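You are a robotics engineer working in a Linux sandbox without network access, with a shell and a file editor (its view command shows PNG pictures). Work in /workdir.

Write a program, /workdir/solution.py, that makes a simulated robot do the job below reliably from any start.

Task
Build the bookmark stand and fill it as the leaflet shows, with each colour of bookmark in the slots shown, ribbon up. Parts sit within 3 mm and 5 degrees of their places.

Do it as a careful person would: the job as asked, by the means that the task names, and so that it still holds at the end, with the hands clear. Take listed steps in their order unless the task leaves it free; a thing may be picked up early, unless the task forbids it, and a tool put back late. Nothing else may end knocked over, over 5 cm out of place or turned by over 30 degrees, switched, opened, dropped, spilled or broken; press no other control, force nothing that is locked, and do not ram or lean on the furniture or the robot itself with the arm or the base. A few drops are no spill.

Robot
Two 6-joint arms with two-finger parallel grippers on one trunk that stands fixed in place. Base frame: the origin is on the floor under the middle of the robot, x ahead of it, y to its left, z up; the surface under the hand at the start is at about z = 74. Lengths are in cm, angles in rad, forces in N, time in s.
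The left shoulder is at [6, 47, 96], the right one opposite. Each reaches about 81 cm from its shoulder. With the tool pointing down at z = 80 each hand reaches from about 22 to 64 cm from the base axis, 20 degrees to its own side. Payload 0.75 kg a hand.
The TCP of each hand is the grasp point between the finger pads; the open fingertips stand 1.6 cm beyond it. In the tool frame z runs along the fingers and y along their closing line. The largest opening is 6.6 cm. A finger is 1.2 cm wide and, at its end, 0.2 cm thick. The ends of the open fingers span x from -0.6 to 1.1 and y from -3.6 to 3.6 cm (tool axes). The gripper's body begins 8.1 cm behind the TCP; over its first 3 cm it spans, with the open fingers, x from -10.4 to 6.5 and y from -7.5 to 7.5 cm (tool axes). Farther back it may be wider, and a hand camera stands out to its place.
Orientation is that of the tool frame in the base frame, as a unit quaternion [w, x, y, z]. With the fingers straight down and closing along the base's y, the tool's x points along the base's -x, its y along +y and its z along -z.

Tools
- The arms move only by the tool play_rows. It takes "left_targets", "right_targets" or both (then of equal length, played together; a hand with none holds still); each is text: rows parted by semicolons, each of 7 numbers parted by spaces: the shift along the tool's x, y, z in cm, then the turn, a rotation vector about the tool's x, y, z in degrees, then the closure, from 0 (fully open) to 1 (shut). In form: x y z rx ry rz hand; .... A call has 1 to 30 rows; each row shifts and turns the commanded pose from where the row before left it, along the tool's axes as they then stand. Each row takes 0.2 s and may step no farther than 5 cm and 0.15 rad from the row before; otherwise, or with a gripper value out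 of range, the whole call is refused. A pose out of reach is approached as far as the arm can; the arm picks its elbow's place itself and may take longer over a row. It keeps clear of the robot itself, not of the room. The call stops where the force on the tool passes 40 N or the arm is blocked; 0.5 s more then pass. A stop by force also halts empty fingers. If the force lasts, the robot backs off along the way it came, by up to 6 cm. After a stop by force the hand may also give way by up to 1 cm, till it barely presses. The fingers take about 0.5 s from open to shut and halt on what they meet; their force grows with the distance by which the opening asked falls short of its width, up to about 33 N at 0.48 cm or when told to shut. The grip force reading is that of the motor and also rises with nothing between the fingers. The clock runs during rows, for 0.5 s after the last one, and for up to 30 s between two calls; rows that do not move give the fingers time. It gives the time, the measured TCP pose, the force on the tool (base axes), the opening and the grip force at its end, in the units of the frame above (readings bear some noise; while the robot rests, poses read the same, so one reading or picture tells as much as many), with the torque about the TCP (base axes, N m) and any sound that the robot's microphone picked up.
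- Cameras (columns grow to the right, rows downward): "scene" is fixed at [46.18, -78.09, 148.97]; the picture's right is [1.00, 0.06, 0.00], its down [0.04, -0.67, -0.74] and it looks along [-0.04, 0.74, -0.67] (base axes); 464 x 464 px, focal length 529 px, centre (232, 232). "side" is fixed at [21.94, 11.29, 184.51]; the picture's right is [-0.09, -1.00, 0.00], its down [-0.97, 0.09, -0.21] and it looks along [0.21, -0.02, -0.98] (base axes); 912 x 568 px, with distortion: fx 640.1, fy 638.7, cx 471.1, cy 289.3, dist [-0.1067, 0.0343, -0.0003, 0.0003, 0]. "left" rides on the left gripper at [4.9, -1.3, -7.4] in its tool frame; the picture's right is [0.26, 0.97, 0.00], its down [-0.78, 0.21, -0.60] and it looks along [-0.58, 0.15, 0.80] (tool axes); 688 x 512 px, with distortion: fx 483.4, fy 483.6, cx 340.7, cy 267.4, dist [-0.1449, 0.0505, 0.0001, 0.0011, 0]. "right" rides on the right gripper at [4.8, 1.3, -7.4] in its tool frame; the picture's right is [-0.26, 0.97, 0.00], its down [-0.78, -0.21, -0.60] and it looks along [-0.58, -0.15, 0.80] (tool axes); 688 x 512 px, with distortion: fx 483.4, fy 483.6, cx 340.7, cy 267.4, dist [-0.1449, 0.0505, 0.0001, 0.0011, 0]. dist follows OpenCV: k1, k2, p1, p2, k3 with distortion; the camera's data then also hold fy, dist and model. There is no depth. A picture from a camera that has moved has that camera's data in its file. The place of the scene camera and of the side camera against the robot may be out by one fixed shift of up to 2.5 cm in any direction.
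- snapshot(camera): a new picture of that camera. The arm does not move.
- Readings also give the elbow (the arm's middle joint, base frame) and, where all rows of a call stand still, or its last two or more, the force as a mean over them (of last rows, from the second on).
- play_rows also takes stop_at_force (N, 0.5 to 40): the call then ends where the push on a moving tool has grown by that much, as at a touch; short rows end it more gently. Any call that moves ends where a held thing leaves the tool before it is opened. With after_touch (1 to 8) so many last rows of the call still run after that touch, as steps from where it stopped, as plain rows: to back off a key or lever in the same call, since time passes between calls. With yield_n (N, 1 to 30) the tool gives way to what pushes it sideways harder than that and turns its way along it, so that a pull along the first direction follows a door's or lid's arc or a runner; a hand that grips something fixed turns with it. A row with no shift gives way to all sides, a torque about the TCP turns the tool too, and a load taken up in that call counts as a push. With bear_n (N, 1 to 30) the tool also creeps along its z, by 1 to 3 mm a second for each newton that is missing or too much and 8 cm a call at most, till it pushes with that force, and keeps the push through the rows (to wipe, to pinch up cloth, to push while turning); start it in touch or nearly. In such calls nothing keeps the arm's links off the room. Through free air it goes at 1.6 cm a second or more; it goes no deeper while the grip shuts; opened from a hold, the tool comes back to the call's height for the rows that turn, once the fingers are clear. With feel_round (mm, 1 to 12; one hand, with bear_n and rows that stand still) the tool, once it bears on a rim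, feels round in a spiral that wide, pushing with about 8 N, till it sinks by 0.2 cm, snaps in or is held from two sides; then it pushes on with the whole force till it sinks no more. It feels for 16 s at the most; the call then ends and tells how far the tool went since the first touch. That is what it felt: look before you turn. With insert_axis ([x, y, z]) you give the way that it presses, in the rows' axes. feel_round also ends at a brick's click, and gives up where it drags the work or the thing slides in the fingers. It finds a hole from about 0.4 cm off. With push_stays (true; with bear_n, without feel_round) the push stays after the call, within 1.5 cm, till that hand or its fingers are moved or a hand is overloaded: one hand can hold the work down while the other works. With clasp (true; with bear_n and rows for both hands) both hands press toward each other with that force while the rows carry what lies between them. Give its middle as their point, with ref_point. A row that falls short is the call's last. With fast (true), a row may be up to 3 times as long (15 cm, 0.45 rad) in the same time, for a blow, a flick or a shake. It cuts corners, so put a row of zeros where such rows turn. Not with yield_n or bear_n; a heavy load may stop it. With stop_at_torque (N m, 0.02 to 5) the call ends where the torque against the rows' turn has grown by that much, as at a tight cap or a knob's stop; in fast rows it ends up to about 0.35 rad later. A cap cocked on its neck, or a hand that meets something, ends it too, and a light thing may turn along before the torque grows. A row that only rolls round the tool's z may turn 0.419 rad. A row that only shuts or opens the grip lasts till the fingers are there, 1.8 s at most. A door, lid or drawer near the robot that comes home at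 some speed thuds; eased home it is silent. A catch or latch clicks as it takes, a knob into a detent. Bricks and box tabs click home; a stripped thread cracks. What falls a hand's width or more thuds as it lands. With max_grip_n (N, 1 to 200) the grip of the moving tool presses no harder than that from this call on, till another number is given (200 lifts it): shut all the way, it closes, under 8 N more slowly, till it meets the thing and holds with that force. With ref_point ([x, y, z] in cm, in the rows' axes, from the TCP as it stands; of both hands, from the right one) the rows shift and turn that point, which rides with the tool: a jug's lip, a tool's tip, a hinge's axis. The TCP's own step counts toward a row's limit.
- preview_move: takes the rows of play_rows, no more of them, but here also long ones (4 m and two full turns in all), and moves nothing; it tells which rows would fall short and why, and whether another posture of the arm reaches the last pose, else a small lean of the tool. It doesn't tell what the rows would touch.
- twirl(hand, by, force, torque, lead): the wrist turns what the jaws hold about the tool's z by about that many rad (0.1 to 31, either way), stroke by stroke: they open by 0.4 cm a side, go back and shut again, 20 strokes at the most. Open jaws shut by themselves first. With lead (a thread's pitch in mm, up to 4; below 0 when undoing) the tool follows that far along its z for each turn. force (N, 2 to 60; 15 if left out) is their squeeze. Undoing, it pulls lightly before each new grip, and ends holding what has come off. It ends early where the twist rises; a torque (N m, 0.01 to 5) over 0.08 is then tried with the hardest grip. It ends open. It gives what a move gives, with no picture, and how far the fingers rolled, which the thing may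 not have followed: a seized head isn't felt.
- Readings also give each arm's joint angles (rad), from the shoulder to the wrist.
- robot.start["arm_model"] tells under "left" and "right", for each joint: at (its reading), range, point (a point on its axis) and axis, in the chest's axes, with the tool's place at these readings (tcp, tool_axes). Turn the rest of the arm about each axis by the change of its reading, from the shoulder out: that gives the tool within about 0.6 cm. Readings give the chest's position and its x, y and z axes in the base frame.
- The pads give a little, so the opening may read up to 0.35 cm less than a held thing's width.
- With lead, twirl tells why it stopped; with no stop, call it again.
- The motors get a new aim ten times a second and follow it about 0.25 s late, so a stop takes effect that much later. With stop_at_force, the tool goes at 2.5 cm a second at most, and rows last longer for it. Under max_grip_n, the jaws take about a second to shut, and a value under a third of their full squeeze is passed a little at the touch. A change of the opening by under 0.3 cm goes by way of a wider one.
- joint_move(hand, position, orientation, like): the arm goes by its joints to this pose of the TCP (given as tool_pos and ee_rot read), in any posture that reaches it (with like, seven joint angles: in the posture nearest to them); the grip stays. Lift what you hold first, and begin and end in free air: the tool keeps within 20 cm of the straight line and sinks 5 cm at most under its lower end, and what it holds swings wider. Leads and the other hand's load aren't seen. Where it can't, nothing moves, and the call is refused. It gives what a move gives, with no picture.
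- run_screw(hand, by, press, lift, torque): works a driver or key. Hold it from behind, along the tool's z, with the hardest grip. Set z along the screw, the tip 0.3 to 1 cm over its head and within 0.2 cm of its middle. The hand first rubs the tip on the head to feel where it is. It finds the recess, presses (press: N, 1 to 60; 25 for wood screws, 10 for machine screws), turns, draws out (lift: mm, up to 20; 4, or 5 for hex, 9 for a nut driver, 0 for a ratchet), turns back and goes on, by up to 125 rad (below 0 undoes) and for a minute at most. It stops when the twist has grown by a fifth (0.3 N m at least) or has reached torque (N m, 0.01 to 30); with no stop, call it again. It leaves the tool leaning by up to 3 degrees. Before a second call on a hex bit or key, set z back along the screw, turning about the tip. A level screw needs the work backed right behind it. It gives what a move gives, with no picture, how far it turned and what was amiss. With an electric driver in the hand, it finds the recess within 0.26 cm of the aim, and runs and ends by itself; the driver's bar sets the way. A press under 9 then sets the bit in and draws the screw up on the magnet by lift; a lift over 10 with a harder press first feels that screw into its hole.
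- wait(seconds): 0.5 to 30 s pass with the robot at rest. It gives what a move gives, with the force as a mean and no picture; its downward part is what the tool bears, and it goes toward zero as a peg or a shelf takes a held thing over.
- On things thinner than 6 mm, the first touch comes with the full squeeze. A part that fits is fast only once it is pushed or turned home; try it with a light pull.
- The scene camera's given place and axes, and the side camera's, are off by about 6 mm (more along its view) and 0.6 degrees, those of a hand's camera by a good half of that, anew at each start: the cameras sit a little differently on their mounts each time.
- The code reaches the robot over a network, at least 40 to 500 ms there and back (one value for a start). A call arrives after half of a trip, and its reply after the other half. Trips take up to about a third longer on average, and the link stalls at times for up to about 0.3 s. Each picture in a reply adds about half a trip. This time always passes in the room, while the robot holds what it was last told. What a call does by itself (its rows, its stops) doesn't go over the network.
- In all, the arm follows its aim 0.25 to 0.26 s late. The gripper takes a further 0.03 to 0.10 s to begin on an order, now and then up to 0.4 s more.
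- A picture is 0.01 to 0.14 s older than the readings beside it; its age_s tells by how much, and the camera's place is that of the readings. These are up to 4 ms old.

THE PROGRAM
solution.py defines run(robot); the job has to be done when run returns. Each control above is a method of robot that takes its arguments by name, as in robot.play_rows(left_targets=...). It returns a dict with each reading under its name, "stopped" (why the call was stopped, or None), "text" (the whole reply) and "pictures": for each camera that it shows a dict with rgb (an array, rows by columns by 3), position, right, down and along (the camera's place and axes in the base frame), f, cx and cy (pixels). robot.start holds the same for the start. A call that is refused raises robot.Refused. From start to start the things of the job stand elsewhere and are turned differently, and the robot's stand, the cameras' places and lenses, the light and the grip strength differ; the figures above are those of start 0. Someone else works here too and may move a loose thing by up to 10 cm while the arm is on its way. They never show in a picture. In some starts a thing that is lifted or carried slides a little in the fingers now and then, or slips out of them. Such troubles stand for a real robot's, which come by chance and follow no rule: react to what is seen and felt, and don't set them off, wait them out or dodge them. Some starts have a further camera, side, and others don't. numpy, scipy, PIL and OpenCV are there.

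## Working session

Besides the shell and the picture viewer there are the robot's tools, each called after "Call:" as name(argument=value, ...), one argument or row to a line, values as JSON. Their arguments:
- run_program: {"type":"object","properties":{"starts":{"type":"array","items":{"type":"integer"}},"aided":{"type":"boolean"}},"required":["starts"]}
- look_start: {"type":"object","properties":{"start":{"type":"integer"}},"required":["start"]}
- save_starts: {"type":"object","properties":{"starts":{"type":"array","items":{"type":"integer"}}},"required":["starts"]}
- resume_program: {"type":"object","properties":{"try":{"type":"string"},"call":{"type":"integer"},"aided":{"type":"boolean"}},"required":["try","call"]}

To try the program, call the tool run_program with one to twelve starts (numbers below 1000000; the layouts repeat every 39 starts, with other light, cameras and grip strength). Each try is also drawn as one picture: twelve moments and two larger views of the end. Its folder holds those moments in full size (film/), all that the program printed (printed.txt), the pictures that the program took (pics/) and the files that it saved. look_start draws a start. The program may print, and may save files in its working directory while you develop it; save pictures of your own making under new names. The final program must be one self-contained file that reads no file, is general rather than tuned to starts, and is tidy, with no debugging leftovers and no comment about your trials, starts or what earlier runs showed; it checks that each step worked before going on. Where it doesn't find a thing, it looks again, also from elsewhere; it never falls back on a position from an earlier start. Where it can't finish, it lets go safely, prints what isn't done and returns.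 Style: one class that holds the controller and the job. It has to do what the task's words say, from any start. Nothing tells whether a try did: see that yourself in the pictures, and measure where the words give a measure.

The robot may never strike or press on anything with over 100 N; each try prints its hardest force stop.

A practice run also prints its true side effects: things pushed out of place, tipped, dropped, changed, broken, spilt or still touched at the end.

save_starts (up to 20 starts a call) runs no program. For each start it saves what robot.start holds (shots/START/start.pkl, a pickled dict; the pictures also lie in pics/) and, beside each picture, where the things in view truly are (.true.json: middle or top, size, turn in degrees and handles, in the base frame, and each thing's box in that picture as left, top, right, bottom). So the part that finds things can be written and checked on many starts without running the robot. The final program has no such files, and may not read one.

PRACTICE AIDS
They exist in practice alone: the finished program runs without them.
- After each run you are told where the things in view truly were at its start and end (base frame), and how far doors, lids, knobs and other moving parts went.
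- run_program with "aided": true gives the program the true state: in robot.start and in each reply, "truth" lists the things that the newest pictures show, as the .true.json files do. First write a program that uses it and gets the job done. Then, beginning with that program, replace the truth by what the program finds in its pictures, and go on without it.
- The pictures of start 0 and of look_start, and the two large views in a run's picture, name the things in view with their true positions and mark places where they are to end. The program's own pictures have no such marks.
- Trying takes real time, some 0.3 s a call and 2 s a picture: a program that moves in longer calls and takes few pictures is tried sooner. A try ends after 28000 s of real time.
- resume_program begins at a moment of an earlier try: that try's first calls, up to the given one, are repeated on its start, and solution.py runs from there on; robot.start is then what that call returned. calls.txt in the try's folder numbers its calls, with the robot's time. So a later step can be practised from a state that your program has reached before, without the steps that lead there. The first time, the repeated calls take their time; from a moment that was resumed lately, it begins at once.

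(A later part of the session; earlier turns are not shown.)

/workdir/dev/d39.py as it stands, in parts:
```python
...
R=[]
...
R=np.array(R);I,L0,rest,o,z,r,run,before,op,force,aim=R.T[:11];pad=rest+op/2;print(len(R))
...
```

Call:
run_program(
  starts=[173,176,178,180,182,184],
  aided=true,
)

```text
start 173: the program ran to its end; ended at 2153 s after 1218 calls; force stops 0; side effects: none; picture: runs/049_start173/film.png
truly, at the start (base frame, cm): bookmark stand base middle [44.2, -4.1, 74.7], turned -173.0 degrees; stepped side middle [58.9, 39.7, 80.1], turned -90.0 degrees; stepped side middle [58.9, 25.3, 80.1], turned -90.0 degrees; slotted rail middle [38.6, 19.8, 75.9], turned 76.0 degrees; slotted rail middle [45.7, 32.5, 75.9], turned -90.0 degrees; pink sign middle [50.3, 32.5, 76.8], turned -90.0 degrees; blue back board middle [54.5, 32.5, 77.6], turned -90.0 degrees; green bookmark middle [54.2, -31.5, 82.7], turned -83.0 degrees; pink bookmark middle [46.0, -38.4, 82.7], turned -83.0 degrees; yellow bookmark middle [43.5, -21.2, 82.7], turned -83.0 degrees; blue bookmark middle [53.2, -25.8, 82.7], turned -83.0 degrees; yellow bookmark middle [55.0, -37.2, 82.7], turned -83.0 degrees; blue bookmark middle [45.3, -32.6, 82.7], turned -83.0 degrees; green bookmark middle [44.5, -26.9, 82.7], turned -83.0 degrees; pink bookmark middle [52.7, -20.0, 82.7], turned -83.0 degrees; bookmark holder middle [49.2, -29.2, 75.6], turned -83.0 degrees
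truly, at the end (base frame, cm): bookmark stand base middle [29.5, 3.9, 74.7], turned -90.0 degrees; stepped side middle [29.6, -7.2, 77.7], turned 0.0 degrees; stepped side middle [29.5, 15.2, 77.7], turned 0.0 degrees; slotted rail middle [32.9, 4.0, 80.5], turned 90.0 degrees; slotted rail middle [27.3, 4.0, 77.3], turned 90.0 degrees; pink sign middle [24.1, 3.9, 77.6], turned -90.0 degrees; blue back board middle [34.9, 4.0, 81.4], turned -90.0 degrees; green bookmark middle [33.5, 1.4, 87.8], turned -90.0 degrees; pink bookmark middle [27.0, 6.5, 84.6], turned -90.0 degrees; yellow bookmark middle [27.9, 1.3, 84.6], turned -90.0 degrees; blue bookmark middle [33.5, 6.4, 87.8], turned -90.0 degrees; yellow bookmark middle [32.6, 11.6, 87.8], turned -90.0 degrees; blue bookmark middle [27.9, -3.7, 84.6], turned -90.0 degrees; green bookmark middle [27.8, 11.6, 84.6], turned -90.0 degrees; pink bookmark middle [32.4, -3.6, 87.8], turned -90.0 degrees; bookmark holder middle [49.2, -29.2, 75.6], turned -83.0 degrees
Trouble: the base has not arrived.
The stand is built and filled.

start 176: the program ran to its end; ended at 2154 s after 1157 calls; force stops 0; side effects: none; picture: runs/049_start176/film.png
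truly, at the start (base frame, cm): bookmark stand base middle [44.7, -4.9, 74.7], turned 177.0 degrees; stepped side middle [63.9, 34.7, 80.1], turned -90.0 degrees; stepped side middle [63.9, 20.3, 80.1], turned -90.0 degrees; slotted rail middle [39.6, 35.7, 75.6], turned 117.0 degrees; slotted rail middle [50.7, 27.5, 75.9], turned -90.0 degrees; pink sign middle [55.3, 27.5, 76.8], turned -90.0 degrees; blue back board middle [59.5, 27.5, 77.6], turned -90.0 degrees; green bookmark middle [57.6, -36.4, 82.7], turned -91.0 degrees; pink bookmark middle [48.5, -42.0, 82.7], turned -91.0 degrees; yellow bookmark middle [48.5, -24.6, 82.7], turned -91.0 degrees; blue bookmark middle [57.4, -30.6, 82.7], turned -91.0 degrees; yellow bookmark middle [57.5, -42.2, 82.7], turned -91.0 degrees; blue bookmark middle [48.6, -36.2, 82.7], turned -91.0 degrees; green bookmark middle [48.7, -30.4, 82.7], turned -91.0 degrees; pink bookmark middle [57.8, -24.8, 82.7], turned -91.0 degrees; wood parts board middle [54.5, 27.5, 75.9], turned -90.0 degrees
truly, at the end (base frame, cm): bookmark stand base middle [29.2, 4.1, 74.7], turned 92.0 degrees; stepped side middle [29.6, -7.1, 77.7], turned 2.0 degrees; stepped side middle [28.8, 15.3, 77.7], turned 2.0 degrees; slotted rail middle [32.6, 4.3, 80.5], turned 92.0 degrees; slotted rail middle [27.0, 4.1, 77.3], turned -88.0 degrees; pink sign middle [23.8, 3.9, 77.6], turned -88.0 degrees; blue back board middle [34.6, 4.3, 81.4], turned -88.0 degrees; green bookmark middle [32.1, 1.7, 87.8], turned 92.0 degrees; pink bookmark middle [26.7, 6.6, 84.6], turned 92.0 degrees; yellow bookmark middle [27.3, 1.6, 84.6], turned 92.0 degrees; blue bookmark middle [31.9, 6.8, 87.8], turned 92.0 degrees; yellow bookmark middle [32.5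, 11.9, 87.8], turned 92.0 degrees; blue bookmark middle [27.6, -3.6, 84.6], turned 92.0 degrees; green bookmark middle [26.9, 11.8, 84.6], turned 92.0 degrees; pink bookmark middle [32.5, -3.3, 87.8], turned 92.0 degrees; bookmark holder middle [53.0, -33.4, 75.6], turned -91.0 degrees
Trouble: the rail 2 slipped out of the fingers.
The stand is built and filled.

start 178: the program ran to its end; ended at 2199 s after 1104 calls; force stops 0; side effects: none; picture: runs/049_start178/film.png
truly, at the start (base frame, cm): bookmark stand base middle [44.4, 2.3, 74.7], turned 118.0 degrees; stepped side middle [58.9, 39.7, 80.1], turned -90.0 degrees; stepped side middle [58.9, 25.3, 80.1], turned -90.0 degrees; slotted rail middle [39.4, 35.8, 75.9], turned 97.0 degrees; slotted rail middle [45.7, 32.5, 75.9], turned -90.0 degrees; pink sign middle [50.3, 32.5, 76.8], turned -90.0 degrees; blue back board middle [54.5, 32.5, 77.6], turned -90.0 degrees; green bookmark middle [54.2, -31.0, 82.7], turned -81.0 degrees; pink bookmark middle [46.2, -38.1, 82.7], turned -81.0 degrees; yellow bookmark middle [43.1, -21.0, 82.7], turned -81.0 degrees; blue bookmark middle [52.9, -25.3, 82.7], turned -81.0 degrees; yellow bookmark middle [55.1, -36.7, 82.7], turned -81.0 degrees; blue bookmark middle [45.3, -32.4, 82.7], turned -81.0 degrees; green bookmark middle [44.4, -26.7, 82.7], turned -81.0 degrees; pink bookmark middle [52.3, -19.5, 82.7], turned -81.0 degrees; bookmark holder middle [49.1, -28.8, 75.6], turned -81.0 degrees
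truly, at the end (base frame, cm): bookmark stand base middle [29.8, 4.2, 74.7], turned 92.0 degrees; stepped side middle [30.2, -7.0, 77.7], turned 2.0 degrees; stepped side middle [29.5, 15.4, 77.7], turned 2.0 degrees; slotted rail middle [33.2, 4.4, 80.5], turned 92.0 degrees; slotted rail middle [27.6, 4.2, 77.3], turned 92.0 degrees; pink sign middle [24.5, 4.0, 77.6], turned -88.0 degrees; blue back board middle [35.2, 4.4, 81.4], turned -88.0 degrees; green bookmark middle [33.6, 1.7, 87.8], turned -88.0 degrees; pink bookmark middle [28.1, 6.7, 84.6], turned -88.0 degrees; yellow bookmark middle [27.9, 1.7, 84.6], turned -88.0 degrees; blue bookmark middle [32.9, 6.9, 87.8], turned -88.0 degrees; yellow bookmark middle [33.2, 12.1, 87.8], turned -88.0 degrees; blue bookmark middle [27.3, -3.5, 84.6], turned -88.0 degrees; green bookmark middle [27.1, 11.8, 84.6], turned -88.0 degrees; pink bookmark middle [32.9, -3.4, 87.8], turned -88.0 degrees; bookmark holder middle [49.1, -28.8, 75.6], turned -81.0 degrees
The stand is built and filled.

start 180: the program ran to its end; ended at 2738 s after 1241 calls; force stops 1, the hardest at 44 N; side effects: none; picture: runs/049_start180/film.png
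truly, at the start (base frame, cm): bookmark stand base middle [54.1, -2.8, 74.7], turned -99.0 degrees; stepped side middle [63.9, 34.7, 80.1], turned -90.0 degrees; stepped side middle [63.9, 20.3, 80.1], turned -90.0 degrees; slotted rail middle [34.0, 25.1, 75.1], turned -68.0 degrees; slotted rail middle [50.7, 27.5, 75.9], turned -90.0 degrees; pink sign middle [55.3, 27.5, 76.8], turned -90.0 degrees; blue back board middle [59.5, 27.5, 77.6], turned -90.0 degrees; green bookmark middle [58.2, -34.9, 82.7], turned -90.0 degrees; pink bookmark middle [49.2, -40.7, 82.7], turned -90.0 degrees; yellow bookmark middle [48.8, -23.3, 82.7], turned -90.0 degrees; blue bookmark middle [57.8, -29.1, 82.7], turned -90.0 degrees; yellow bookmark middle [58.2, -40.7, 82.7], turned -90.0 degrees; blue bookmark middle [49.2, -34.9, 82.7], turned -90.0 degrees; green bookmark middle [49.2, -29.1, 82.7], turned -90.0 degrees; pink bookmark middle [58.2, -23.3, 82.7], turned -90.0 degrees; wood parts board middle [54.5, 27.5, 75.9], turned -90.0 degrees
truly, at the end (base frame, cm): bookmark stand base middle [29.3, 3.6, 74.7], turned -88.0 degrees; stepped side middle [29.7, -7.6, 77.7], turned 2.0 degrees; stepped side middle [28.9, 14.8, 77.7], turned 2.0 degrees; slotted rail middle [32.7, 3.8, 80.5], turned 92.0 degrees; slotted rail middle [27.1, 3.5, 77.3], turned 92.0 degrees; pink sign middle [23.9, 3.4, 77.6], turned -88.0 degrees; blue back board middle [34.7, 3.8, 81.4], turned -88.0 degrees; green bookmark middle [33.4, 1.3, 87.8], turned 92.0 degrees; pink bookmark middle [27.6, 6.1, 84.6], turned 92.0 degrees; yellow bookmark middle [26.7, 0.9, 84.6], turned 92.0 degrees; blue bookmark middle [33.2, 6.4, 87.8], turned 92.0 degrees; yellow bookmark middle [33.0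, 11.4, 87.8], turned 92.0 degrees; blue bookmark middle [28.0, -4.1, 84.6], turned 92.0 degrees; green bookmark middle [26.7, 11.2, 84.6], turned 92.0 degrees; pink bookmark middle [32.6, -3.8, 87.8], turned 92.0 degrees; bookmark holder middle [53.5, -32.0, 75.6], turned -90.0 degrees
Trouble: the rail 2 slipped out of the fingers.
The stand is built and filled.

start 182: the program ran to its end; ended at 2408 s after 1158 calls; force stops 0; side effects: none; picture: runs/049_start182/film.png
truly, at the start (base frame, cm): bookmark stand base middle [53.2, -2.7, 74.7], turned -23.0 degrees; stepped side middle [63.9, 39.7, 80.1], turned -90.0 degrees; stepped side middle [63.9, 25.3, 80.1], turned -90.0 degrees; slotted rail middle [48.9, 30.9, 75.9], turned -90.0 degrees; slotted rail middle [34.0, 28.2, 75.1], turned -65.0 degrees; pink sign middle [55.3, 32.5, 76.8], turned -90.0 degrees; blue back board middle [59.5, 32.5, 77.6], turned -90.0 degrees; green bookmark middle [58.3, -32.6, 82.7], turned -85.0 degrees; pink bookmark middle [49.9, -39.1, 82.7], turned -85.0 degrees; yellow bookmark middle [48.0, -21.8, 82.7], turned -85.0 degrees; blue bookmark middle [57.5, -26.8, 82.7], turned -85.0 degrees; yellow bookmark middle [58.9, -38.3, 82.7], turned -85.0 degrees; blue bookmark middle [49.4, -33.4, 82.7], turned -85.0 degrees; green bookmark middle [48.9, -27.6, 82.7], turned -85.0 degrees; pink bookmark middle [57.3, -21.0, 82.7], turned -85.0 degrees; wood parts board middle [54.5, 32.5, 75.9], turned -90.0 degrees
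truly, at the end (base frame, cm): bookmark stand base middle [29.8, 3.7, 74.7], turned -88.0 degrees; stepped side middle [30.2, -7.5, 77.7], turned 2.0 degrees; stepped side middle [29.4, 14.9, 77.7], turned 2.0 degrees; slotted rail middle [33.2, 3.9, 80.5], turned -88.0 degrees; slotted rail middle [27.6, 3.7, 77.3], turned 92.0 degrees; pink sign middle [24.3, 3.5, 77.6], turned -88.0 degrees; blue back board middle [35.1, 3.9, 81.4], turned -88.0 degrees; green bookmark middle [33.9, 1.4, 87.8], turned -88.0 degrees; pink bookmark middle [27.9, 6.2, 84.6], turned -88.0 degrees; yellow bookmark middle [28.3, 1.2, 84.6], turned -88.0 degrees; blue bookmark middle [33.7, 6.5, 87.8], turned -88.0 degrees; yellow bookmark middle [32.7, 11.6, 87.8], turned -88.0 degrees; blue bookmark middle [28.4, -3.9, 84.6], turned -88.0 degrees; green bookmark middle [27.1, 11.4, 84.6], turned -88.0 degrees; pink bookmark middle [33.9, -3.7, 87.8], turned -88.0 degrees; bookmark holder middle [53.4, -30.1, 75.6], turned -85.0 degrees
The stand is built and filled.

start 184: the program ran to its end; ended at 2067 s after 1109 calls; force stops 0; side effects: none; picture: runs/049_start184/film.png
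truly, at the start (base frame, cm): bookmark stand base middle [41.3, -7.6, 74.7], turned -25.0 degrees; stepped side middle [59.0, 32.5, 80.1], turned -91.0 degrees; stepped side middle [58.8, 18.1, 80.1], turned -91.0 degrees; slotted rail middle [39.1, 34.1, 75.9], turned -81.0 degrees; slotted rail middle [45.7, 25.5, 75.9], turned -91.0 degrees; pink sign middle [50.3, 25.4, 76.8], turned -91.0 degrees; blue back board middle [54.5, 25.3, 77.6], turned -91.0 degrees; green bookmark middle [53.4, -40.8, 82.7], turned -87.0 degrees; pink bookmark middle [44.7, -47.1, 82.7], turned -87.0 degrees; yellow bookmark middle [43.4, -29.8, 82.7], turned -87.0 degrees; blue bookmark middle [52.7, -35.0, 82.7], turned -87.0 degrees; yellow bookmark middle [53.7, -46.6, 82.7], turned -87.0 degrees; blue bookmark middle [44.4, -41.3, 82.7], turned -87.0 degrees; green bookmark middle [44.0, -35.6, 82.7], turned -87.0 degrees; pink bookmark middle [52.7, -29.2, 82.7], turned -87.0 degrees; wood parts board middle [49.5, 25.4, 75.9], turned -91.0 degrees
truly, at the end (base frame, cm): bookmark stand base middle [29.3, 3.9, 74.7], turned -89.0 degrees; stepped side middle [29.5, -7.3, 77.7], turned 1.0 degrees; stepped side middle [29.0, 15.1, 77.7], turned 1.0 degrees; slotted rail middle [32.7, 4.0, 80.5], turned 91.0 degrees; slotted rail middle [27.1, 3.9, 77.3], turned -89.0 degrees; pink sign middle [23.9, 3.8, 77.6], turned -89.0 degrees; blue back board middle [34.6, 4.0, 81.4], turned -89.0 degrees; green bookmark middle [33.0, 1.5, 87.8], turned -89.0 degrees; pink bookmark middle [26.9, 6.5, 84.6], turned -89.0 degrees; yellow bookmark middle [27.7, 1.3, 84.6], turned -89.0 degrees; blue bookmark middle [32.4, 6.6, 87.8], turned -89.0 degrees; yellow bookmark middle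 [33.1, 11.7, 87.8], turned -89.0 degrees; blue bookmark middle [27.8, -3.7, 84.6], turned -89.0 degrees; green bookmark middle [27.1, 11.6, 84.6], turned -89.0 degrees; pink bookmark middle [33.4, -3.7, 87.8], turned -89.0 degrees; bookmark holder middle [48.5, -38.2, 75.6], turned -87.0 degrees
Trouble: the rail 1 slipped out of the fingers.
The stand is built and filled.
```

```bash
cd /workdir/dev; export OMP_NUM_THREADS=1; cp keep_final_047.py ../solution.py; sed -n '1,/^print(.rest-aim/p' d39.py > d40.py; cat >> d40.py <<'E'
push,pushed=R.T[11:13];flick=force==1;print('pushed-push',(pushed-push).mean(),(pushed-push).std())
im=np.full((520,1560,3),255,np.uint8)
for k,(m,x,lo,hi) in enumerate(((flick,pad,-.3,.5),(~flick,pad,-.3,.5),(r==r,pushed,.8,1.7))):
    X=lambda a:int(k*520+(a-lo)*500/(hi-lo));Y=lambda l:int(260-l*48)
    for a in np.arange(lo,hi,.1): cv2.line(im,(X(a),0),(X(a),520),(220,)*3);cv2.putText(im,'%.1f'%a,(X(a)-12,515),0,.4,(0,0,0))
    for l in range(-5,6): cv2.line(im,(k*520,Y(l)),(k*520+510,Y(l)),(220,)*3);cv2.putText(im,str(l),(k*520+2,Y(l)),0,.4,(0,0,0))
    for j in np.flatnonzero(m): cv2.circle(im,(X(x[j]),Y(r[j])),3,(0,0,255) if L0[j]>0 else (255,0,0),-1 if flick[j] else 1)
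cv2.imwrite('../my/nudges.png',im)
E
sed -n '/^def show/,/^for n,q/p' d39.py >> d40.py; python3 d40.py 049; ./lg 049_180 -B8 -A4 -E "TEXT.*(force|44)" | head -40
```

```text
316
rest-aim 0.010949367088607592 0.08122209725116622 moved in grip -0.01625 0.05135201332130901 opening -0.008189873417721467 0.07289776540642241
pushed-push -0.04392721518987342 0.09449735991807041
force 1                163 back 0.42 <1 0.09 <1.2 0.13 <1.5 0.19 over2 0.32
+                      201 back 0.60 <1 0.13 <1.2 0.16 <1.5 0.20 over2 0.16
-                      115 back 0.38 <1 0.04 <1.2 0.10 <1.5 0.20 over2 0.30
full                   190 back 0.56 <1 0.09 <1.2 0.12 <1.5 0.16 over2 0.21
part                   126 back 0.45 <1 0.10 <1.2 0.17 <1.5 0.25 over2 0.23
L                      149 back 0.45 <1 0.19 <1.2 0.27 <1.5 0.37 over2 0.10
R                      167 back 0.58 <1 0.02 <1.2 0.02 <1.5 0.05 over2 0.32
front                  154 back 0.47 <1 0.12 <1.2 0.16 <1.5 0.24 over2 0.23
back                   162 back 0.57 <1 0.07 <1.2 0.12 <1.5 0.16 over2 0.20
```

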